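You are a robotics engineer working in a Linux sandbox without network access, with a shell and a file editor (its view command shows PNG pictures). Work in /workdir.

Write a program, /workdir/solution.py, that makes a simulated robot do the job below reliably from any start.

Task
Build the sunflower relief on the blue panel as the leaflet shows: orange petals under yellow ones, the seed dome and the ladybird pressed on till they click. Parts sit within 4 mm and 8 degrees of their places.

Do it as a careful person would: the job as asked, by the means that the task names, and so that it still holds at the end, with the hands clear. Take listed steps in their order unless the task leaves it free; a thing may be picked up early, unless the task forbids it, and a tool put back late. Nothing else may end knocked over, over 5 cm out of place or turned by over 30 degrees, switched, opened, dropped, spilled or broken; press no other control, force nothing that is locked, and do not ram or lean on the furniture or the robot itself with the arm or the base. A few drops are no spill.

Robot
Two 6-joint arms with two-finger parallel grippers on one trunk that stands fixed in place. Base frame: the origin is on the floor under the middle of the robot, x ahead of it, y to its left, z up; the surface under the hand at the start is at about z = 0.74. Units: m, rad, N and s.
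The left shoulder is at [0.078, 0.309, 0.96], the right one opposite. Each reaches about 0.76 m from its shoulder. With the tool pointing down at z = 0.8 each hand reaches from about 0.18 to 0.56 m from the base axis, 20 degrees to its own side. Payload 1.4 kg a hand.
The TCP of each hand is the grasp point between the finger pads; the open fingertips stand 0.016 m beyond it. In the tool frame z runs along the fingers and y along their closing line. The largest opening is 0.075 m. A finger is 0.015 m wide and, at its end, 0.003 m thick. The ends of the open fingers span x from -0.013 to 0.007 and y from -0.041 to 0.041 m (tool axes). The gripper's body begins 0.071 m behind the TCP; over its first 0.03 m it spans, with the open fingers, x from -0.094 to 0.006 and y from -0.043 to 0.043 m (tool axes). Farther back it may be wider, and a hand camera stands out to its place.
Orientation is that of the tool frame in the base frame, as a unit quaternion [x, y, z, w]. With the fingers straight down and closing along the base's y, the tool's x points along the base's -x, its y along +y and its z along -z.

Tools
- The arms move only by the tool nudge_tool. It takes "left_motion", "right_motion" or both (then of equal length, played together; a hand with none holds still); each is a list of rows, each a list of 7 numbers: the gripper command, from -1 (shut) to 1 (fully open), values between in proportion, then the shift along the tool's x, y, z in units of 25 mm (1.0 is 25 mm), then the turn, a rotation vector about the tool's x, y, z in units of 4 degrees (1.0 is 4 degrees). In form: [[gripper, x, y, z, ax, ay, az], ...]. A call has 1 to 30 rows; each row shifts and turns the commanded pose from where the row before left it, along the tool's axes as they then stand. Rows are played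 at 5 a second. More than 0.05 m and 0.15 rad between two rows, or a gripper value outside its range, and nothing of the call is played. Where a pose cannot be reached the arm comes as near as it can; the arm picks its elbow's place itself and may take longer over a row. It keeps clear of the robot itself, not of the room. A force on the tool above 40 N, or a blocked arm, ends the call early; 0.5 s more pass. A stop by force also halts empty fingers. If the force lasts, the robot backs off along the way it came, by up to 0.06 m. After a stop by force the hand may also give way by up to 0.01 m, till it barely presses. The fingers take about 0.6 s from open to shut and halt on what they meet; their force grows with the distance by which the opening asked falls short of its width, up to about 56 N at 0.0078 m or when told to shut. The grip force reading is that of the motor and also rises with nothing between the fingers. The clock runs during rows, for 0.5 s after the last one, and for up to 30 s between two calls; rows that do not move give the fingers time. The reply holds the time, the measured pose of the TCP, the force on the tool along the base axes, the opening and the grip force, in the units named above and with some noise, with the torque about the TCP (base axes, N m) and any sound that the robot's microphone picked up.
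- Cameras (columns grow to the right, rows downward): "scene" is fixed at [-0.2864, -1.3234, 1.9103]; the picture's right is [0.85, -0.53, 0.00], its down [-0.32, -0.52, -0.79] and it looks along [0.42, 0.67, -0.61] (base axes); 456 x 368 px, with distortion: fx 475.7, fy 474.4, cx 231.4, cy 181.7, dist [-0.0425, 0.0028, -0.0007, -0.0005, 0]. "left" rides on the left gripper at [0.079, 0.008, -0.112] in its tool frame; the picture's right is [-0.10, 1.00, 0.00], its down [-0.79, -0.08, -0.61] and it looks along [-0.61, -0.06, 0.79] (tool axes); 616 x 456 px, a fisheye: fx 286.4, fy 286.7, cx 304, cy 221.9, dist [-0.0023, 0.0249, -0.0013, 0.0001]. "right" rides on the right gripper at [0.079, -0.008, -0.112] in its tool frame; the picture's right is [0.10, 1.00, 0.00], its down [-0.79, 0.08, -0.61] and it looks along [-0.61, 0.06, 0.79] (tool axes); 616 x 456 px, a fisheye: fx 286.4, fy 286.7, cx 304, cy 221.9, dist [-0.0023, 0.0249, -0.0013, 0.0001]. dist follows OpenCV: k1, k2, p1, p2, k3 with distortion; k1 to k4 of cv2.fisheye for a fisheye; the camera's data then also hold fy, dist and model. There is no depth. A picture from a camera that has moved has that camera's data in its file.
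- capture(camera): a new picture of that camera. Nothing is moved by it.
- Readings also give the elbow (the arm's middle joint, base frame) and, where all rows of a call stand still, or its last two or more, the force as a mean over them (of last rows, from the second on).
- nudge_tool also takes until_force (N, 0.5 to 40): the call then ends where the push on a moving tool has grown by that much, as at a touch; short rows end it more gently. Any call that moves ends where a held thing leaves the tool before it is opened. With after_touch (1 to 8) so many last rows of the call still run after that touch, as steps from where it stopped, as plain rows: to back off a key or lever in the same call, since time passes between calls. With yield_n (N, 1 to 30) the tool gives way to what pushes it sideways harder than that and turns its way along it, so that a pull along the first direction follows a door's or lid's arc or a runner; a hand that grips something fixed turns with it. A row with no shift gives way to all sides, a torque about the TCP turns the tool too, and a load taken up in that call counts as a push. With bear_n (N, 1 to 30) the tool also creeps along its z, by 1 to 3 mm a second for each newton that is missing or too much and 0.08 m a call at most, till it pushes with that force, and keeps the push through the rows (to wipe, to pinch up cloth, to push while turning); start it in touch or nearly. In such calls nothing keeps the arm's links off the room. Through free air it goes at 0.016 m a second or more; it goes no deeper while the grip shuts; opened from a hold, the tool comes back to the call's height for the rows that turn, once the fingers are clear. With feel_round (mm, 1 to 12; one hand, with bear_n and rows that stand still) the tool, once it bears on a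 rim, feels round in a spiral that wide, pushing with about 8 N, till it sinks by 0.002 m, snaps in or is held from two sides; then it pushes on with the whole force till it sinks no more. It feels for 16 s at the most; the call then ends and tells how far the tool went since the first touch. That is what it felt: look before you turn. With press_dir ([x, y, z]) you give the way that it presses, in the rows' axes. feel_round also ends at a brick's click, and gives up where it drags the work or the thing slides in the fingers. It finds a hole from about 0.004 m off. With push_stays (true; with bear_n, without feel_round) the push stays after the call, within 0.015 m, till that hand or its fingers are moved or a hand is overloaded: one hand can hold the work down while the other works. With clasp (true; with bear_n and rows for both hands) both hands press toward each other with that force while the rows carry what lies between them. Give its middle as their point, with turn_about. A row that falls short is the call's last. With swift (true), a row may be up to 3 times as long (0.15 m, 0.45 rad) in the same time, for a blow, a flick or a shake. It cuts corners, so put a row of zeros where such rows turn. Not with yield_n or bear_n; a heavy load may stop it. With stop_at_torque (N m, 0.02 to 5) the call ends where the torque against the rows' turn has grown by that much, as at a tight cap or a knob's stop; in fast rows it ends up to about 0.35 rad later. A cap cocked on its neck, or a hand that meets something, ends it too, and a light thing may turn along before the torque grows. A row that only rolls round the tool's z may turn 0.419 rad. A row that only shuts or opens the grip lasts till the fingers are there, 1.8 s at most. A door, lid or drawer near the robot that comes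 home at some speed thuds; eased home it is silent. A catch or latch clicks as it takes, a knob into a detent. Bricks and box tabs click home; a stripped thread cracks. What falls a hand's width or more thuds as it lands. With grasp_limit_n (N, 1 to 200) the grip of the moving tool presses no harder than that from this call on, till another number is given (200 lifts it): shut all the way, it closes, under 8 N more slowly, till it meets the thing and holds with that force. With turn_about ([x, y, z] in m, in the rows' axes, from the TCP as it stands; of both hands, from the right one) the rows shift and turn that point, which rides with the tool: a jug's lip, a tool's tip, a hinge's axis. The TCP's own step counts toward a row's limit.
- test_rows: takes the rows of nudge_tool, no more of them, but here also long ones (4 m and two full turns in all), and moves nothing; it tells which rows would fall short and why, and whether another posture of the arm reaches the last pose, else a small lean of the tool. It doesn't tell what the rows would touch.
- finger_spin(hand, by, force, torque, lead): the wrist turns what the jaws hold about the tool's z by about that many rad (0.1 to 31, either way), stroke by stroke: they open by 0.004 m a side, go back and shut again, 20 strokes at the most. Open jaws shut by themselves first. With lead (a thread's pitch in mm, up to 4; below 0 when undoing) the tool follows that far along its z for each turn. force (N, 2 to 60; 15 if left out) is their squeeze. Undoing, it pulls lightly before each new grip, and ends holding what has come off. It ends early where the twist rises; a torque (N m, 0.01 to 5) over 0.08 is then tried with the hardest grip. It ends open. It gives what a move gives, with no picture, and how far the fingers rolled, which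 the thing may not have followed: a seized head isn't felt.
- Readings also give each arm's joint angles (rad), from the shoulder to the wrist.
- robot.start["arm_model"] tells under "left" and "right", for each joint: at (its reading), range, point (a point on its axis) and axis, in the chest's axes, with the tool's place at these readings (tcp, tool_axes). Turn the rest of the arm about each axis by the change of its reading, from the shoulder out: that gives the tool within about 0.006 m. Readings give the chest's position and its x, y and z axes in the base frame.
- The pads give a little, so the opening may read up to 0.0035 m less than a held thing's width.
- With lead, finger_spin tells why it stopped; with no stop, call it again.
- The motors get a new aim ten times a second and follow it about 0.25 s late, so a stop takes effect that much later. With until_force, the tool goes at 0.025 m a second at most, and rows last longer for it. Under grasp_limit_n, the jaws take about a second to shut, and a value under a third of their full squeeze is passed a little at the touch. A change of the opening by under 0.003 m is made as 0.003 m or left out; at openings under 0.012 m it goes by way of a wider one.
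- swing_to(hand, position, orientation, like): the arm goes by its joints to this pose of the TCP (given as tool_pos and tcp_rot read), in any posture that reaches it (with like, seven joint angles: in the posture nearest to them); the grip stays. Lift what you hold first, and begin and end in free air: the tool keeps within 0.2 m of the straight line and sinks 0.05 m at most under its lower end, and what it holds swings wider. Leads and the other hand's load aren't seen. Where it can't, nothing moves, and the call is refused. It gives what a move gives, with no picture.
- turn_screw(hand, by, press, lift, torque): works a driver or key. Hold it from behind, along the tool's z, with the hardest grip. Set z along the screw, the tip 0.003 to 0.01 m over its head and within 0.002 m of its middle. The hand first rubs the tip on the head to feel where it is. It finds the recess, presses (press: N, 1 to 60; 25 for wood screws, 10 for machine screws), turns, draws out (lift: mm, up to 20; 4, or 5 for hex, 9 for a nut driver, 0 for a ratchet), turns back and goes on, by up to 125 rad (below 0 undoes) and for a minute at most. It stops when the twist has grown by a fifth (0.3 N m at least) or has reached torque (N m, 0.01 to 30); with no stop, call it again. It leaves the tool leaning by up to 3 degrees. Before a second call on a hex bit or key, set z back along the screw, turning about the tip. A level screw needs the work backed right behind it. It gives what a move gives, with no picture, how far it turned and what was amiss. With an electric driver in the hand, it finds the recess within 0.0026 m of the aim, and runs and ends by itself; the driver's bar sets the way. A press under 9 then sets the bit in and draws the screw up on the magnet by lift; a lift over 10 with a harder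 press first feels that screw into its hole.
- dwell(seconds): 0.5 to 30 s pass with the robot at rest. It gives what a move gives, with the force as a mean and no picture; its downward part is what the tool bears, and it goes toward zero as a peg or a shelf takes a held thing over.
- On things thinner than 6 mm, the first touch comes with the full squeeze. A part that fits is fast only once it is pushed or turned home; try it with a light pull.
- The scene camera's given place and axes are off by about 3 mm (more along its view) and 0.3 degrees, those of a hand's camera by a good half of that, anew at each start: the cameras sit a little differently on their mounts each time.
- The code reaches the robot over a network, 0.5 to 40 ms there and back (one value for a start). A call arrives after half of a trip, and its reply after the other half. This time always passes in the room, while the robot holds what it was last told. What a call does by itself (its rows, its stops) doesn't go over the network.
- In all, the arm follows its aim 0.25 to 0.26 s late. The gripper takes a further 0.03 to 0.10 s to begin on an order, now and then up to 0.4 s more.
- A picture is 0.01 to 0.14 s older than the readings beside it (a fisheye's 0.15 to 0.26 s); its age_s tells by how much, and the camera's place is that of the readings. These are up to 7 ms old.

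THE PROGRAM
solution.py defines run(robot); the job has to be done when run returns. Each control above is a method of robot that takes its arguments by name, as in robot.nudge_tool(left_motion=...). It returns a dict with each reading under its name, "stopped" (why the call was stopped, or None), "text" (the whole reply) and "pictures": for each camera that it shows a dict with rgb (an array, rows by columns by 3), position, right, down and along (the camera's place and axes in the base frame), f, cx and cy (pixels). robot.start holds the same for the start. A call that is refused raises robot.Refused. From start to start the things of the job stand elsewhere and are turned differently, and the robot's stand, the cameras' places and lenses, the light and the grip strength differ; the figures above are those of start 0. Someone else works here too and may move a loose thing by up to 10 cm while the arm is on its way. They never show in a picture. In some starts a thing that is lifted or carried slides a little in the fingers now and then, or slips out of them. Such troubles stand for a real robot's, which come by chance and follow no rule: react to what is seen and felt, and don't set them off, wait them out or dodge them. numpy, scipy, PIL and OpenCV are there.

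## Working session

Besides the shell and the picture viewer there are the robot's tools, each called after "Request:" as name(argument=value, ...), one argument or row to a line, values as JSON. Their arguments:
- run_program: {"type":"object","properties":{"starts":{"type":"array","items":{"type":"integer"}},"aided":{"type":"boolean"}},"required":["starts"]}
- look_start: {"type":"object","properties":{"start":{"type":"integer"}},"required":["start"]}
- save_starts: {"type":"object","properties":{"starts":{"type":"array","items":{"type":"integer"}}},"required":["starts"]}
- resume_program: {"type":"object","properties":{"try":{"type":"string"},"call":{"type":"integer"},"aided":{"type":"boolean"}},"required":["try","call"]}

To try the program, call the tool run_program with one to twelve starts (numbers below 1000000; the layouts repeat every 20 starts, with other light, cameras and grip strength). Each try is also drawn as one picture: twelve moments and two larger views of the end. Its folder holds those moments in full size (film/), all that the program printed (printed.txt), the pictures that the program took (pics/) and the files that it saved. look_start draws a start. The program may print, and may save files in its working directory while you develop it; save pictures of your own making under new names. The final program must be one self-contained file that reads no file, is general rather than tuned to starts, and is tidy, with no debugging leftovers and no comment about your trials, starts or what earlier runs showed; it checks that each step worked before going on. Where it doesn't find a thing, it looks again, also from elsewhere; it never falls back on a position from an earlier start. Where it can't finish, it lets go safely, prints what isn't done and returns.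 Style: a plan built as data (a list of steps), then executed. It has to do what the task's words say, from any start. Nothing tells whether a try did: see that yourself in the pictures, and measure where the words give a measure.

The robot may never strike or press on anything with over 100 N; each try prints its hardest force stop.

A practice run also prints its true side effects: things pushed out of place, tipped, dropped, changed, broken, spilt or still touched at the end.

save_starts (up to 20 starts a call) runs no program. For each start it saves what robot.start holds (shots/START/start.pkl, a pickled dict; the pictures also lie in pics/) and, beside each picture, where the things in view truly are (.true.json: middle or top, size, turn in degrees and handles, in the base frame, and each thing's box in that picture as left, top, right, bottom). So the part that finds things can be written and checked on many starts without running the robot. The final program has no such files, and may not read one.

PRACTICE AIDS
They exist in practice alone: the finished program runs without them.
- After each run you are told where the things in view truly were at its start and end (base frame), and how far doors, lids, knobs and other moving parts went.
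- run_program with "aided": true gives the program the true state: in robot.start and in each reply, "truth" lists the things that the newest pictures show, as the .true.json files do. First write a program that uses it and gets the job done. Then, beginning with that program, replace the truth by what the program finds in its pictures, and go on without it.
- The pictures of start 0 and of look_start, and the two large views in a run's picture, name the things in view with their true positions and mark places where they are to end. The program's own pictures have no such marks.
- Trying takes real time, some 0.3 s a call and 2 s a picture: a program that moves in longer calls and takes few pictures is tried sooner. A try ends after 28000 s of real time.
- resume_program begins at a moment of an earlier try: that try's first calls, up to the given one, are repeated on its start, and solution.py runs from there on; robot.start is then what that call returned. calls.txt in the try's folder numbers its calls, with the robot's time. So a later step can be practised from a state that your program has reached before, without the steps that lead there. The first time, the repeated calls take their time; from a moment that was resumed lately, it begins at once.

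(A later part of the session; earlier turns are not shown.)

```bash
cd /workdir && ls && wc -l src/* && cat build.py && cat src/a_geom.py src/b_models.py
```

```text
build.py
dev
exp
kin.py
mont.py
pics
runs
shots
solution.py
src
src_old
start0
tab.py
up.py
v
   86 src/a_geom.py
  256 src/b_models.py
  258 src/c_vision.py
  148 src/d_arm.py
  260 src/e_world.py
  178 src/f_plan.py
  347 src/g_build.py
 1533 total
import sys,glob
# build.py [experiment file]: src/*.py joined -> dev/lib.py ; with a tail -> solution.py
lib=''.join(open(f).read() for f in sorted(glob.glob('/workdir/src/[a-y]_*.py')))
open('/workdir/dev/lib.py','w').write(lib)
if len(sys.argv)>1: open('/workdir/solution.py','w').write(lib+''.join(open(f).read() for f in sys.argv[1:]))
"""Builds the sunflower relief with two arms, guided by the hand cameras.

Lengths are in mm, poses are 4x4 matrices in the base frame. Every thing has a model made of convex
solids; its pose is found by laying the model's outline on the edges in a picture.
"""
from collections import Counter, namedtuple
from functools import lru_cache
from itertools import product

import cv2
import numpy as np
from scipy.spatial import ConvexHull
from scipy.spatial.transform import Rotation

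DEG = np.pi / 180


# ---------------------------------------------------------------- geometry

def frame(rot=np.eye(3), pos=(0, 0, 0)):
    pose = np.eye(4)
    pose[:3, :3], pose[:3, 3] = rot, pos
    return pose


def turn(vector):
    return cv2.Rodrigues(np.array(vector, float))[0]


def inv(pose):
    return frame(pose[:3, :3].T, -pose[:3, :3].T @ pose[:3, 3])


def apply(pose, points):
    return np.asarray(points) @ pose[:3, :3].T + pose[:3, 3]


def flat(x=0.0, y=0.0, z=0.0, yaw=0.0):
    """A level pose; yaw in degrees."""
    return frame(turn([0, 0, yaw * DEG]), [x, y, z])


def twist(six):
    return frame(turn(six[3:]), six[:3])


def untwist(pose):
    return np.r_[pose[:3, 3], Rotation.from_matrix(pose[:3, :3]).as_rotvec()]


def adjoint(pose):
    """Carries a twist from the pose's own frame into the frame that it is given in."""
    rot = pose[:3, :3]
    return np.block([[rot, np.cross(pose[:3, 3], rot.T).T], [np.zeros((3, 3)), rot]])


def yaw_of(pose):
    return np.arctan2(pose[1, 0] - pose[0, 1], pose[0, 0] + pose[1, 1]) / DEG


def tilt_of(pose):
    return np.arccos(np.clip(pose[2, 2], -1, 1)) / DEG


def raised(pose, height):
    return flat(z=height) @ pose


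def levelled(pose, height):
    return flat(pose[0, 3], pose[1, 3], height, yaw_of(pose))


def apart(a, b):
    """Distance between two poses as seen from above."""
    return np.linalg.norm(a[:2, 3] - b[:2, 3])


def unit(vector):
    return vector / (np.linalg.norm(vector, axis=-1, keepdims=True) + 1e-12)


def spread(x, y, z, about_x, about_y, about_z):
    """Standard deviations of a pose along and about its own axes, from mm and degrees."""
    return np.array([x, y, z, about_x * DEG, about_y * DEG, about_z * DEG])


# ---------------------------------------------------------------- models

COLOURS = np.array([(70, 66, 60), (130, 180, 215), (185, 145, 80), (225, 115, 30), (235, 190, 25),
                    (72, 140, 30), (135, 82, 28), (48, 26, 18), (200, 25, 20), (20, 21, 23)], float)
GREY, BLUE, WOOD, ORANGE, YELLOW, GREEN, TAN, BROWN, RED, BLACK = range(10)


class Solid:
    """A convex body of one colour. One that isn't traced only hides what lies behind it."""

    def __init__(self, points, colour, traced=True):
        hull = ConvexHull(points)
        self.points, self.colour, self.traced = hull.points[hull.vertices], colour, traced
        self.planes = np.unique(hull.equations.round(4), axis=0)

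    def hit(self, eye, rays):
        """The distance at which each ray enters."""
        slope = rays @ self.planes[:, :3].T + 1e-12
        distance = -(self.planes[:, :3] @ eye + self.planes[:, 3]) / slope
        enter, leave = np.where(slope < 0, distance, 0).max(1), np.where(slope > 0, distance, np.inf).min(1)
        return np.where(enter < leave, enter, np.inf)

    def rim(self, eye):
        """The corners that make up the silhouette, in order."""
        to = unit(self.points - eye)
        axis = unit(to.max(0) + to.min(0))
        first = unit(np.cross(axis, [0.3, 0.9, 0.1]))
        picture = 1e3 * to @ np.c_[first, np.cross(axis, first)] / np.maximum(to @ axis, 1e-3)[:, None]
        return self.points[cv2.convexHull(picture.astype(np.float32), returnPoints=False)[:, 0]]


class Model:
    def __init__(self, solids, lines=()):
        self.solids, self.lines = solids, lines
        self.centres = np.array([(solid.points.min(0) + solid.points.max(0)) / 2 for solid in solids])
        self.radii = np.array([np.linalg.norm(np.ptp(solid.points, axis=0)) / 2 for solid in solids])

    def outline(self, eye, step):
        """Points on the silhouettes and printed lines, a step (rad) apart, their directions and which are printed."""
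        loops = [(solid.rim(eye), False) for solid in self.solids if solid.traced]
        points, ways, printed = [], [], []
        for loop, is_printed in loops + [(line, True) for line in self.lines]:
            sides = np.roll(loop, -1, 0) - loop
            angles = np.linalg.norm(unit(loop + sides - eye) - unit(loop - eye), axis=1) + 1e-9
            ends = np.cumsum(angles)
            marks = np.arange(step / 2, ends[-1], step * (2 if is_printed or ends[-1] > 2 else 1))
            i = np.searchsorted(ends, marks)
            points.append(loop[i] + (1 - (ends[i] - marks) / angles[i])[:, None] * sides[i])
            ways.append(unit(sides[i]))
            printed.append(np.full(len(i), is_printed))
        return np.vstack(points), np.vstack(ways), np.concatenate(printed)


def level(xy, z):
    return np.c_[xy, np.full(len(xy), z)]


def stack(*layers):
    return np.vstack([level(xy, z) for xy, z in layers])


def rect(length, width):
    return np.array([[1, 1], [-1, 1], [-1, -1], [1, -1]]) * [length / 2, width / 2]


def circle(diameter, corners=20):
    angles = np.arange(corners) * 2 * np.pi / corners
    return np.c_[np.cos(angles), np.sin(angles)] * diameter / 2


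def mirrored(half):
    half = np.array(half, float)
    return np.vstack([half * [1, -1], half[half[:, 1] > 0][::-1]])


def lathe(*layers):
    return stack(*[(circle(diameter), z) for diameter, z in layers])


def tab(height):
    return stack((rect(10, 3), 0), (rect(10, 3), height - 1), (rect(9.4, 1.6), height))


def pin(diameter, height, chamfer):
    return lathe((diameter, 0), (diameter, height - 1.85), (diameter - 2 * chamfer, height))


# The panel's frame: the middle of its face, x toward the flower.
TABLE_Z, PANEL_Z = 740.0, 752.0
FLOWER = flat(50.2, 0)
PETAL_TAB = flat(23, 0)
LEAF_TABS = (flat(-124.04, 25.72, 0, 80.06), flat(-111.45, -25.37, 0, -75.83))
STEM_PINS = (flat(-132.5, 2.17), flat(-33.36, -2.1))
LADYBIRD_PIN = flat(-47.9, -75.06)
PRINTED_PETAL = ((13.04, 4.18), (39.6, 13.36), (52, 15.4), (64, 14.55), (76.07, 10.56), (86.64, 5.28), (93.83, 0))
PRINTED_LEAF = ((-11.94, 5.13), (-5.87, 13.26), (5.08, 19.68), (19.07, 21.13), (32.9, 17.7), (47.2, 10.53), (62, 0))


def panel_model():
    face = rect(310, 220)
    rib = stack((rect(34, 5.9), 0), (rect(34, 5.9), 9.1)) + [45, 0, 0]
    wood = [apply(FLOWER, pin(10.1, 34.5, 1.2)), apply(LADYBIRD_PIN, pin(6.1, 6.85, 0.55))]
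    wood += [apply(at, tab(8)) for at in LEAF_TABS] + [apply(at, pin(4.1, 7.2, 0.5)) for at in STEM_PINS]
    lines = [apply(at, level(mirrored(PRINTED_LEAF), 0)) for at in LEAF_TABS]
    for angle in range(0, 360, 60):
        upper, lower = FLOWER @ flat(yaw=angle), FLOWER @ flat(yaw=angle + 30)
        wood += [apply(upper, rib), apply(upper @ PETAL_TAB, tab(17)), apply(lower @ PETAL_TAB, tab(8))]
        lines.append(apply(lower, level(mirrored(PRINTED_PETAL), 0)))
    t = np.linspace(0, 1, 17)
    middle = np.c_[-149.28 + 132.39 * t, 2.93 * np.sin(2 * np.pi * t)]
    lines.append(level(np.vstack([middle - [0, 6.37], middle[::-1] + [0, 6.37]]), 0))
    slab = [Solid(stack((face, 0), (face, -0.05)), BLUE),
            Solid(stack((face, -0.05), (face, TABLE_Z - PANEL_Z)), WOOD, traced=False)]
    return Model(slab + [Solid(points, WOOD) for points in wood], lines)


def plate(half, bevel):
    """A flat part from half of its outline, with its upper and lower edges broken."""
    rim = mirrored(half)
    before, after = (unit(d)[:, ::-1] * [-1, 1] for d in (rim - np.roll(rim, 1, 0), np.roll(rim, -1, 0) - rim))
    inner = rim + bevel * (before + after) / (1 + (before * after).sum(1))[:, None]
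    return stack((inner, 0), (rim, 1), (rim, 7.6), (inner, 8.35))


def stem_pieces():
    t = np.linspace(0, 1, 13)
    middle = np.c_[131.8 * (t - 0.5), 2.93 * np.sin(2 * np.pi * t)]
    quad = lambda a, b, side: np.array([a - [0, side], b - [0, side], b + [0, side], a + [0, side]])
    return [stack((quad(a, b, 6.45), 0), (quad(a, b, 6.45), 7.1), (quad(a, b, 5.7), 8.45))
            for a, b in zip(middle, middle[1:])]


def finger_pieces(width):
    """Both fingers in the tool's frame, at this opening."""
    tip, knee, heel, root = (level([(6.5, inner), (back, inner), (back, outer), (6.5, outer)], z)
                             for z, back, inner, outer in ((16, -6, 0, 2.76), (-10.5, -30.5, 0.6, 7.47),
                                                           (-48.4, -57.4, 3.7, 23.2), (-70, -75, 3.7, 23.4)))
    return [(np.vstack(layers) + [0, width / 2, 0]) * [1, side, 1]
            for side in (1, -1) for layers in ((tip, knee), (knee, heel, root))]


@lru_cache(None)
def hand_model(width):
    body = stack((rect(102, 134) - [43, 0], -67), (rect(102, 134) - [43, 0], -170))
    return Model([Solid(points, BLACK) for points in finger_pieces(width)] + [Solid(body, BLACK, traced=False)])


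def surface(corners, spacing):
    """Points about so far apart all over the convex body with these corners."""
    hull, found = ConvexHull(corners), []
    for triangle in hull.points[hull.simplices]:
        n = int(2 * np.ptp(triangle, axis=0).max() / spacing) + 1
        i, j = np.nonzero(np.tri(n + 1)[::-1])
        found.append(np.c_[i, j, n - i - j] @ triangle / n)
    points = np.vstack([hull.points, *found])
    return points[np.unique((points / spacing).round(), axis=0, return_index=True)[1]]


BALL = lathe((0.8, -0.92), (1.7, -0.5), (2, 0), (1.7, 0.5), (0.8, 0.92))
HAND_BULK = np.vstack([surface(stack((rect(120, 110) - [44, 0], -64), (rect(120, 110) - [44, 0], -125)), 12),
                       surface(lathe((90, -125), (90, -240)) - [44, 0, 0], 18), surface(34 * BALL + [86, 0, -121], 10)])


@lru_cache(None)
def hand_points(opening):
    """The hand's surface with a margin, in the tool's frame."""
    fingers = [surface(piece + [0, 0, TIP_EXTRA], spacing) for piece, spacing in zip(finger_pieces(opening + 3), (3, 8) * 2)]
    return np.vstack([*fingers, HAND_BULK])


def fingertip_at(rot, point, band):
    """The tool's pose in which the fingers' lowest band (so many mm high) is centred over the point and down to it."""
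    face = surface(finger_pieces(0)[0] + [0, 0, TIP_EXTRA], 1.0)
    face = np.vstack([face, face * [1, -1, 1]]) @ rot.T
    lowest = face[:, 2].min()
    return frame(rot, point - np.r_[face[face[:, 2] < lowest + band, :2].mean(0), lowest])


class Kind:
    """A kind of thing.

    model: it lies on its base at z = 0. hues, saturation, values: its range of colour.
    symmetry: the turn (degrees) that leaves it the same, 0 if it is round.
    grips: for each way to hold it, the place along x, the width and the turn. sockets: where it takes a tab or a pin.
    """

    def __init__(self, name, model, hues, saturation, symmetry, grips=(), sockets=((0, 0),), values=(0.6, 99)):
        self.name, self.model, self.hues, self.saturation, self.values = name, model, hues, saturation, values
        self.symmetry, self.sockets = symmetry, level(sockets, 0)
        self.slot = sockets[0][0] if len(sockets) == 1 else 0
        corners = np.vstack([solid.points for solid in model.solids])
        self.radius, self.height = np.linalg.norm(corners[:, :2], axis=1).max(), corners[:, 2].max()
        self.points = np.vstack([surface(solid.points, max(5, self.radius / 10)) for solid in model.solids])
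        self.turns = [flat(yaw=yaw) for yaw in range(0, 360, symmetry or 30)]
        self.grips = [(flat(x, yaw=yaw + way) @ tilted, width) for x, width, yaw in grips
                      for way in ((0, 180) if symmetry == 360 else (0,)) for tilted in TILTED]

    def like(self, pose, other):
        """The pose, turned by the kind's symmetry to lie most like the other."""
        yaw = yaw_of(inv(pose) @ other)
        return pose @ flat(yaw=self.symmetry * round(yaw / self.symmetry) if self.symmetry else yaw)

    def footprint(self, yaw, size, grid):
        """The thing from above, on a square of so many cells from its middle to its edge."""
        mask = np.zeros((2 * size + 1, 2 * size + 1), np.uint8)
        for solid in self.model.solids:
            paint(mask, apply(flat(yaw=yaw), solid.points)[:, :2] / grid + size, 1)
        return mask


def paint(image, cells, value):
    cv2.fillConvexPoly(image, cv2.convexHull((cells * 16).round().astype(np.int32)), float(value), shift=4)


def coloured(colour, *pieces):
    return Model([Solid(points, colour) for points in pieces])


def ladybird_pattern():
    """Points on the ladybird's shell, the ways they face, and which of them are black."""
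    scales, heights = np.array(LADYBIRD_LAYERS + ((0, 15.3),)).T
    rings = np.arange(0.6, 4.9, 0.2)
    layers = zip(np.interp(rings, range(len(scales)), scales), np.interp(rings, range(len(scales)), heights))
    points = stack(*[(circle(scale, 72), z) for scale, z in layers]) * LADYBIRD_SIZE + LADYBIRD_MIDDLE
    spots = np.array([(-6.3, 5.4, 12.2), (5.2, 5.7, 12.3), (-1.3, 10, 9)])
    on_spot = np.linalg.norm(np.c_[points[:, 0], abs(points[:, 1]), points[:, 2]][:, None] - spots, axis=2).min(1) < 1.6
    return points, unit(points - [0, 0, 4]), on_spot | (abs(points[:, 1]) < 0.35) | (points[:, 0] > 10.5)


DOWN = np.diag([-1.0, 1.0, -1.0])
TIP_EXTRA = 1.8  # the fingers touch this much beyond their visible ends
TILTED = [fingertip_at(turn([0, -tilt * DEG, 0]) @ DOWN, np.zeros(3), 5) for tilt in (0, -10, -20, -30, 10, 20, 30, 40)]

PETAL_SHAPE = plate(((-40, 4.24), (-27, 8.74), (-14, 13.18), (-7, 14.69), (0, 15.41), (7, 15), (14, 13.55),
                     (21, 11.12), (28, 8.01), (35, 4.11), (40.06, 0)), 0.75)
LEAF_SHAPE = plate(((-36.5, 4.56), (-34, 8.68), (-30, 13.21), (-25, 16.95), (-19, 19.54), (-12, 20.7), (-5, 20.85),
                    (2, 19.53), (10, 16.81), (20, 11.78), (29, 5.94), (36.67, 0)), 1.0)
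RING_SHAPE = stack((circle(57.7, 32), 0), (circle(58, 32), 7.1), (circle(56.1, 32), 8.4))
DOME_SHAPE = lathe((33.9, 0), (34.4, 8.4), (31, 12), (24.1, 14.4), (12, 16.5))
LADYBIRD_LAYERS = ((0.95, 0), (1, 6.9), (0.9, 10.55), (0.7, 12.7), (0.35, 14.9))
LADYBIRD_SIZE, LADYBIRD_MIDDLE = (24.5, 21.5, 1), (-0.45, 0, 0)
LADYBIRD_HEAD = lathe((0.9, 0), (1, 3.2), (0.9, 6.4), (0.65, 8.6), (0.3, 9.8)) * [8.9, 12.5, 1] + [9.8, 0, 0]
LADYBIRD_MODEL = Model([Solid(lathe(*LADYBIRD_LAYERS) * LADYBIRD_SIZE + LADYBIRD_MIDDLE, RED), Solid(LADYBIRD_HEAD, BLACK)])
LADYBIRD_PATTERN = ladybird_pattern()

PANEL = Kind('panel', panel_model(), (180, 240), 0.15, 360)
STEM = Kind('stem', coloured(GREEN, *stem_pieces()), (65, 125), 0.2, 180, [(0, 12.8, -7.9)], ((-49.6, 2.1), (49.6, -2.1)))
LEAF = Kind('leaf', coloured(GREEN, LEAF_SHAPE), (60, 125), 0.25, 360, [(-8, 41.7, 0)], ((-24.56, 0),))
ORANGE_PETAL = Kind('orange petal', coloured(ORANGE, PETAL_SHAPE), (8, 36), 0.4, 360, [(2.5, 30.8, 0)], ((-30, 0),))
YELLOW_PETAL = Kind('yellow petal', coloured(YELLOW, PETAL_SHAPE), (38, 64), 0.4, 360, [(1.5, 30.8, 0)], ((-30, 0),))
RING = Kind('seed ring', coloured(TAN, RING_SHAPE), (12, 52), 0.4, 0, [(0, 58, 0)])
DOME = Kind('seed dome', coloured(BROWN, DOME_SHAPE), (-25, 40), 0.27, 0, [(0, 34.3, 0)], values=(0, 1.4))
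LADYBIRD = Kind('ladybird', LADYBIRD_MODEL, (-20, 14), 0.5, 360, [(-0.5, 21.4, 0), (0.8, 27, 90)])
SLAB = Model(PANEL.model.solids[:2])
PARTS = (STEM, LEAF, ORANGE_PETAL, YELLOW_PETAL, RING, DOME, LADYBIRD)
```

```bash
cd /workdir && cat src/c_vision.py
```

```text
# ---------------------------------------------------------------- vision

def sample(image, uv, how=cv2.INTER_LINEAR):
    return cv2.remap(image, uv.astype(np.float32), None, how, borderMode=cv2.BORDER_CONSTANT)


def square(side):
    return np.ones((side, side), np.uint8)


def tint(rgb):
    """Colour shares and, weakly, brightness: a shadow changes this little."""
    total = np.maximum(rgb, 0).sum(-1, keepdims=True) + 12
    return np.concatenate([(rgb + 4) / total, 0.09 * np.log(total)], -1)


TINTS = tint(COLOURS)
SWELL = 0.5  # px by which light and blur may widen or narrow all that a picture shows

# A fitted pose, its information matrix, and the share and the number of outline points that bear it out.
Fit = namedtuple('Fit', 'pose info support count')


class View:
    """A picture of a hand camera and the camera's pose."""

    def __init__(self, picture, gain=1.0):
        self.rgb = (picture['rgb'] * gain).astype(np.float32)
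        self.focal = np.array([picture['f'], picture['fy']])
        self.centre = np.array([picture['cx'], picture['cy']])
        self.dist = picture['dist']
        axes = Rotation.from_matrix(np.c_[picture['right'], picture['down'], picture['along']])
        self.cam = frame(axes.as_matrix(), np.array(picture['position']) * 1e3)
        rows, cols = np.indices(self.rgb.shape[:2])
        self.free = (np.hypot(cols - self.centre[0], rows - self.centre[1]) < 1.1 * self.focal[0]).astype(np.float32)
        self.free[:3] = self.free[-3:] = self.free[:, :3] = self.free[:, -3:] = 0

    def bend(self, angle):
        return np.polyval([*self.dist[3::-1], 1], angle * angle)

    def project(self, points):
        p = apply(inv(self.cam), points)
        radius = np.hypot(p[..., 0], p[..., 1]) + 1e-9
        angle = np.minimum(np.arctan2(radius, p[..., 2]), 1.8)
        return p[..., :2] * (angle * self.bend(angle) / radius)[..., None] * self.focal + self.centre

    def rays(self, uv):
        xy = (uv - self.centre) / self.focal
        angle = radius = np.linalg.norm(xy, axis=-1) + 1e-9
        for _ in range(4):
            angle = radius / self.bend(np.minimum(angle, 1.8))
        local = np.concatenate([xy * (np.sin(angle) / radius)[..., None], np.cos(angle)[..., None]], -1)
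        return local @ self.cam[:3, :3].T

    def cast(self, scene, rays):
        """Distance and colour of what each ray meets first; the table where it meets nothing."""
        depth, colour = np.full(len(rays), np.inf), np.full(len(rays), GREY)
        for model, pose in scene:
            eye, local = apply(inv(pose), self.cam[:3, 3]), rays @ pose[:3, :3]
            to = model.centres - eye
            passing = (to ** 2).sum(1) - (local @ to.T) ** 2 < model.radii ** 2
            for i in np.flatnonzero(passing.any(0)):
                solid, near = model.solids[i], np.flatnonzero(passing[:, i])
                distance = solid.hit(eye, local[near])
                colour[near[distance < depth[near]]] = solid.colour
                depth[near] = np.minimum(depth[near], distance)
        return depth, colour

    def colour_edges(self, uv, normal, before, after, reach):
        """Offsets along the normals to where one colour gives way to another, and which were found."""
        steps = np.arange(-reach - 3.5, reach + 3.51, 0.5)
        at = uv[:, None] + steps[:, None] * normal[:, None]
        rgb, free = sample(self.rgb, at, cv2.INTER_CUBIC), sample(self.free, at, cv2.INTER_NEAREST)
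        change = TINTS[before] - TINTS[after]
        share = np.einsum('ntc,nc->nt', tint(rgb) - TINTS[after][:, None], change / (change ** 2).sum(1)[:, None])
        share = share.clip(-0.25, 1.25)
        score = (share[:, 3:-11] + share[:, 5:-9] - share[:, 9:-5] - share[:, 11:-3]) / 2
        score *= free[:, 3:-11] * free[:, 11:-3]
        rows, best = np.arange(len(uv)), (score * (1 - 0.3 * (steps[7:-7] / reach) ** 2)).argmax(1)
        window = rgb[rows[:, None], best[:, None] + np.arange(15)]
        first, second = window[:, 1:4].mean(1), window[:, 11:14].mean(1)
        scatter = 50 ** 2 * np.eye(3) + sum(0.16 * side[:, :, None] * side[:, None] for side in (first, second))
        profile = (window @ np.linalg.solve(scatter, (first - second)[..., None]))[..., 0]
        slope = profile[:, :-2] - profile[:, 2:]
        place, sharp = peak(slope[:, :-2] + 2 * slope[:, 1:-1] + slope[:, 2:])
        found = sharp & (score[rows, best] > 0.3) & (np.linalg.norm(first - second, axis=1) > 8)
        return steps[best] + 0.5 * (place + 2), found

    def dark_lines(self, uv, normal, reach):
        """Offsets along the normals to a thin printed line, and which were found."""
        steps = np.arange(-reach - 2.5, reach + 2.51, 0.5)
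        at = uv[:, None] + steps[:, None] * normal[:, None]
        tangent = (normal[:, ::-1] * [-1, 1])[:, None]
        light = sum(sample(self.rgb, at + s * tangent, cv2.INTER_CUBIC)[..., 1:].sum(-1) for s in (-1, 0, 1))
        light = np.log(light.clip(0) + 20)
        light = (light[:, :-2] + 2 * light[:, 1:-1] + light[:, 2:]) / 4
        dip = np.minimum(light[:, :-8], light[:, 8:]) - light[:, 4:-4]
        place, sharp = peak(((light[:, :-8] + light[:, 8:]) / 2 - light[:, 4:-4]) * (dip > -0.02))
        clear = sample(self.free, at, cv2.INTER_NEAREST).min(1) > 0
        return steps[5] + 0.5 * place, sharp & clear & (dip[np.arange(len(uv)), place.round().astype(int)] > 0.02)

    def edges(self, model, pose, others, reach):
        """Points of the visible outline, their normals, how far off the picture has them, if at all, and which are rims."""
        points, ways, printed = model.outline(apply(inv(pose), self.cam[:3, 3]), 2.5 / self.focal[0])
        placed = apply(pose, points)
        uv = self.project(placed)
        normal = unit(self.project(apply(pose, points + 0.05 * ways)) - uv)[:, ::-1] * [1, -1]
        probes = uv[:, None] + np.array([-2.5, -0.3, 0.3, 2.5])[:, None] * normal[:, None]
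        depth, colour = self.cast([(model, pose), *others], self.rays(probes).reshape(-1, 3))
        depth, colour = depth.reshape(-1, 4), colour.reshape(-1, 4)
        distance = np.linalg.norm(placed - self.cam[:3, 3], axis=1)
        seen = (depth[:, 1:3].min(1) > distance - 8) & (depth[:, 1:3].max(1) > distance - 1)
        seen &= (colour[:, 0] == colour[:, 1]) & (colour[:, 2] == colour[:, 3])
        seen &= sample(self.free, probes, cv2.INTER_NEAREST).min(1) > 0
        seen &= np.where(printed, (colour == BLUE).all(1), colour[:, 1] != colour[:, 2])
        offset, found = np.zeros(len(uv)), np.zeros(len(uv), bool)
        lines, steps = seen & printed, seen & ~printed
        if lines.any():
            offset[lines], found[lines] = self.dark_lines(uv[lines], normal[lines], reach)
        if steps.any():
            offset[steps], found[steps] = self.colour_edges(uv[steps], normal[steps], *colour[steps, 1:3].T, reach)
        return points[seen], normal[seen], offset[seen], found[seen], steps[seen]

    def fit(self, model, guess, others, sigma, reaches):
        """The pose near the guess (sigma: how near) at which the model's outline lies on the picture's edges."""
        pose, prior = guess, np.diag(np.r_[sigma, SWELL] ** -2.0)
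        for reach in reaches:
            points, normal, offset, found, rim = self.edges(model, pose, others, reach)
            if found.sum() < max(8, 0.3 * len(found)):
                return Fit(pose, prior[:6, :6], 0.0, 0)
            points, normal, offset = points[found], normal[found], offset[found]
            uv = self.project(apply(pose, points))
            shift = np.stack([((self.project(apply(pose, points + 0.01 * axis)) - uv) * normal).sum(1) / 0.01
                              for axis in np.eye(3)], 1)
            slope, rest = np.c_[shift, np.cross(points, shift), rim[found]], offset
            for scale in (reach / 2, reach / 4, max(0.3, reach / 8)):
                weight = 1 / (scale ** 2 + rest ** 2) / 3
                info = slope.T @ (slope * weight[:, None])
                step = np.linalg.solve(info + prior, slope.T @ (weight * offset) - prior @ np.r_[untwist(inv(guess) @ pose), 0])
                rest = offset - slope @ step
            pose = pose @ twist(step[:6])
        good = int((abs(rest) < 1.0).sum())
        return Fit(pose, (info - np.outer(info[6], info[6]) / (info + prior)[6, 6])[:6, :6], good / len(found), good)

    def colours_at(self, points, scene):
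        """The picture's colours at these points, and whether nothing of the scene stands before them."""
        uv, to = self.project(points), points - self.cam[:3, 3]
        distance = np.linalg.norm(to, axis=-1)
        depth = self.cast(scene, unit(to).reshape(-1, 3))[0].reshape(distance.shape)
        return sample(self.rgb, uv), (sample(self.free, uv, cv2.INTER_NEAREST) > 0) & (depth > distance - 3)

    def slot_depth(self, kind, pose, others):
        """How much darker the part is where its slot belongs than beside it; a middling value if it is hidden."""
        x, y = np.meshgrid(np.linspace(-3, 3, 5), np.linspace(-3.5, 3.5, 15))
        rgb, clear = self.colours_at(apply(pose, np.stack([x + kind.slot, y, 0 * x + 8.3], -1)), others)
        light = np.log(rgb.sum(-1).mean(1) + 10)
        dips = np.minimum(light[:-8], light[8:]) - light[4:-4]
        return dips.max() if clear.all() else 0.1

    def ladybird_yaw(self, pose, others, yaws):
        """Of these turns of the pose, the one at which the spots, the seam and the head match best."""
        points, normals, black = LADYBIRD_PATTERN
        red, clear = self.colours_at(np.stack([apply(pose @ flat(yaw=yaw), points) for yaw in yaws]), others)
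        scores = []
        for yaw, light, shown in zip(yaws, red[..., 0], clear):
            eye = apply(inv(pose @ flat(yaw=yaw)), self.cam[:3, 3])
            shown &= (unit(eye - points) * normals).sum(1) > 0.35
            dark = 1 - np.minimum(light / (np.percentile(light[shown], 40) + 1), 1) if shown.any() else light
            scores.append(unit(dark[shown] - dark[shown].mean()) @ unit(black[shown] - black[shown].mean()) if shown.any() else 0)
        return yaws[np.argmax(scores)]

    def table_colour(self):
        """The colour of the bare table, which is the darker share of what lies in front of the robot."""
        x, y = np.meshgrid(np.arange(300, 700, 6.0), np.arange(-550, 350, 6.0))
        points = np.stack([x, y, 0 * x + TABLE_Z], -1)
        rgb, clear = self.colours_at(points, [self.hand])
        rgb = rgb[clear & (unit(points - self.cam[:3, 3])[..., 2] < -0.5)]
        return np.median(rgb[np.argsort(rgb.sum(1))[len(rgb) // 10:len(rgb) // 2]], 0)

    def clutter_votes(self, known):
        """For each pixel: 1 where it shows something unknown, -3 where the table or a known thing, else 0."""
        rows, cols = self.free.shape
        uv = np.stack(np.meshgrid(np.arange(1.5, cols, 4), np.arange(1.5, rows, 4)), -1)

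        def covered(scene):
            mask = (self.cast(scene, self.rays(uv).reshape(-1, 3))[0] < np.inf).reshape(uv.shape[:2])
            return cv2.resize(cv2.dilate(mask.astype(np.uint8), square(5)), (cols, rows)) > 0

        hsv = cv2.cvtColor(cv2.GaussianBlur(self.rgb, (5, 5), 0) + 8, cv2.COLOR_RGB2HSV)
        shown = (self.free > 0) & ~covered([self.hand])
        odd = ((hsv[..., 2] > 1.7 * COLOURS[GREY].max() + 14) | (hsv[..., 1] > 0.28)) & shown & ~covered(known)
        odd = cv2.dilate(cv2.morphologyEx(odd.astype(np.uint8), cv2.MORPH_OPEN, square(3)), square(7))
        return np.where(odd > 0, 1.0, -3.0 * shown).astype(np.float32)


class PlanView:
    """A picture laid out on a level plane, as hue, saturation and brightness against the table's."""

    def __init__(self, view, scene, height, grid):
        self.grid, self.corner = grid, view.cam[:2, 3] - 450
        x, y = np.meshgrid(*(np.arange(0, 900, grid) + start for start in self.corner))
        points = np.stack([x, y, np.full(x.shape, height)], -1)
        clear = view.colours_at(points[::2, ::2], scene)[1].astype(np.uint8)
        clear = cv2.erode(cv2.resize(clear, x.shape[::-1], interpolation=cv2.INTER_NEAREST), square(3))
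        self.clear = (clear > 0) & (unit(points - view.cam[:3, 3])[..., 2] < -0.33)
        hsv = cv2.cvtColor(cv2.GaussianBlur(sample(view.rgb, view.project(points)), (3, 3), 0) + 2, cv2.COLOR_RGB2HSV)
        self.hue, self.saturation, self.value = hsv[..., 0], hsv[..., 1], hsv[..., 2] / COLOURS[GREY].max()

    def coloured_like(self, kind):
        hue = (self.hue - kind.hues[0]) % 360 < kind.hues[1] - kind.hues[0]
        bright = (self.value > kind.values[0]) & (self.value < kind.values[1])
        return (hue & bright & (self.saturation > kind.saturation) & self.clear).astype(np.uint8)

    def lacks(self, kind, pose):
        """Whether the place is in plain sight and the kind's colour isn't there."""
        cells = (apply(pose, kind.points)[None, :, :2] - self.corner) / self.grid
        near = cv2.dilate(self.coloured_like(kind), square(9))
        return sample(cv2.erode(self.clear.astype(np.uint8), square(9)), cells).all() and sample(near, cells).mean() < 0.4

    def guesses(self, kind, gaps=3):
        """Level poses at which the kind's footprint covers a patch of its colour, with gaps of so many cells filled."""
        own = cv2.morphologyEx(self.coloured_like(kind), cv2.MORPH_CLOSE, square(gaps))
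        size = int(kind.radius / self.grid) + 6
        votes = np.pad(np.where(own > 0, 1.0, -1.0 * self.clear), 2 * size).astype(np.float32)
        area = kind.footprint(0, size, self.grid).sum()
        yaws = np.arange(0, max(kind.symmetry, 1), min(300 / kind.radius, 30))
        stencils = [stencil(kind, yaw, size, self.grid) for yaw in yaws]
        for x, y, w, h, cells in cv2.connectedComponentsWithStats(own)[2][1:]:
            if not 0.35 * area < cells < min(7 * area, 3 * area + 2500):
                continue
            patch = votes[y:y + h + 4 * size, x:x + w + 4 * size]
            scores = np.stack([cv2.matchTemplate(patch, weights, cv2.TM_CCORR) for weights in stencils])
            for _ in range(max(1, int(cells / area + 0.3))):
                turned, row, col = np.unravel_index(scores.argmax(), scores.shape)
                shown = abs(patch[row:, col:][:2 * size + 1, :2 * size + 1] * stencils[turned])
                if scores[turned, row, col] < max(0.3, 0.5 * shown.sum()):
                    break
                yield flat(*(self.corner + self.grid * np.array([x + col - size, y + row - size])), 0, yaws[turned])
                near = np.hypot(*(np.indices(scores.shape[1:]) - np.array([row, col])[:, None, None]))
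                scores[:, near < np.sqrt(area) / 2] = 0


@lru_cache(None)
def stencil(kind, yaw, size, grid):
    """Weights that ask for the kind's colour on its footprint and for another one around it."""
    inside = kind.footprint(yaw, size, grid)
    around = cv2.dilate(inside, square(9)) - cv2.dilate(inside, square(3))
    return (0.6 * inside / inside.sum() - 0.4 * around / around.sum()).astype(np.float32)


def peak(rows):
    """Place of each row's maximum to a fraction of a step, and whether it is a true peak."""
    index, best = np.arange(len(rows)), rows[:, 1:-1].argmax(1) + 1
    left, middle, right = (rows[index, best + d] for d in (-1, 0, 1))
    fraction = 0.5 * (left - right) / np.minimum(left - 2 * middle + right, -1e-9)
    return best + fraction.clip(-1, 1), (middle >= left) & (middle >= right)
```

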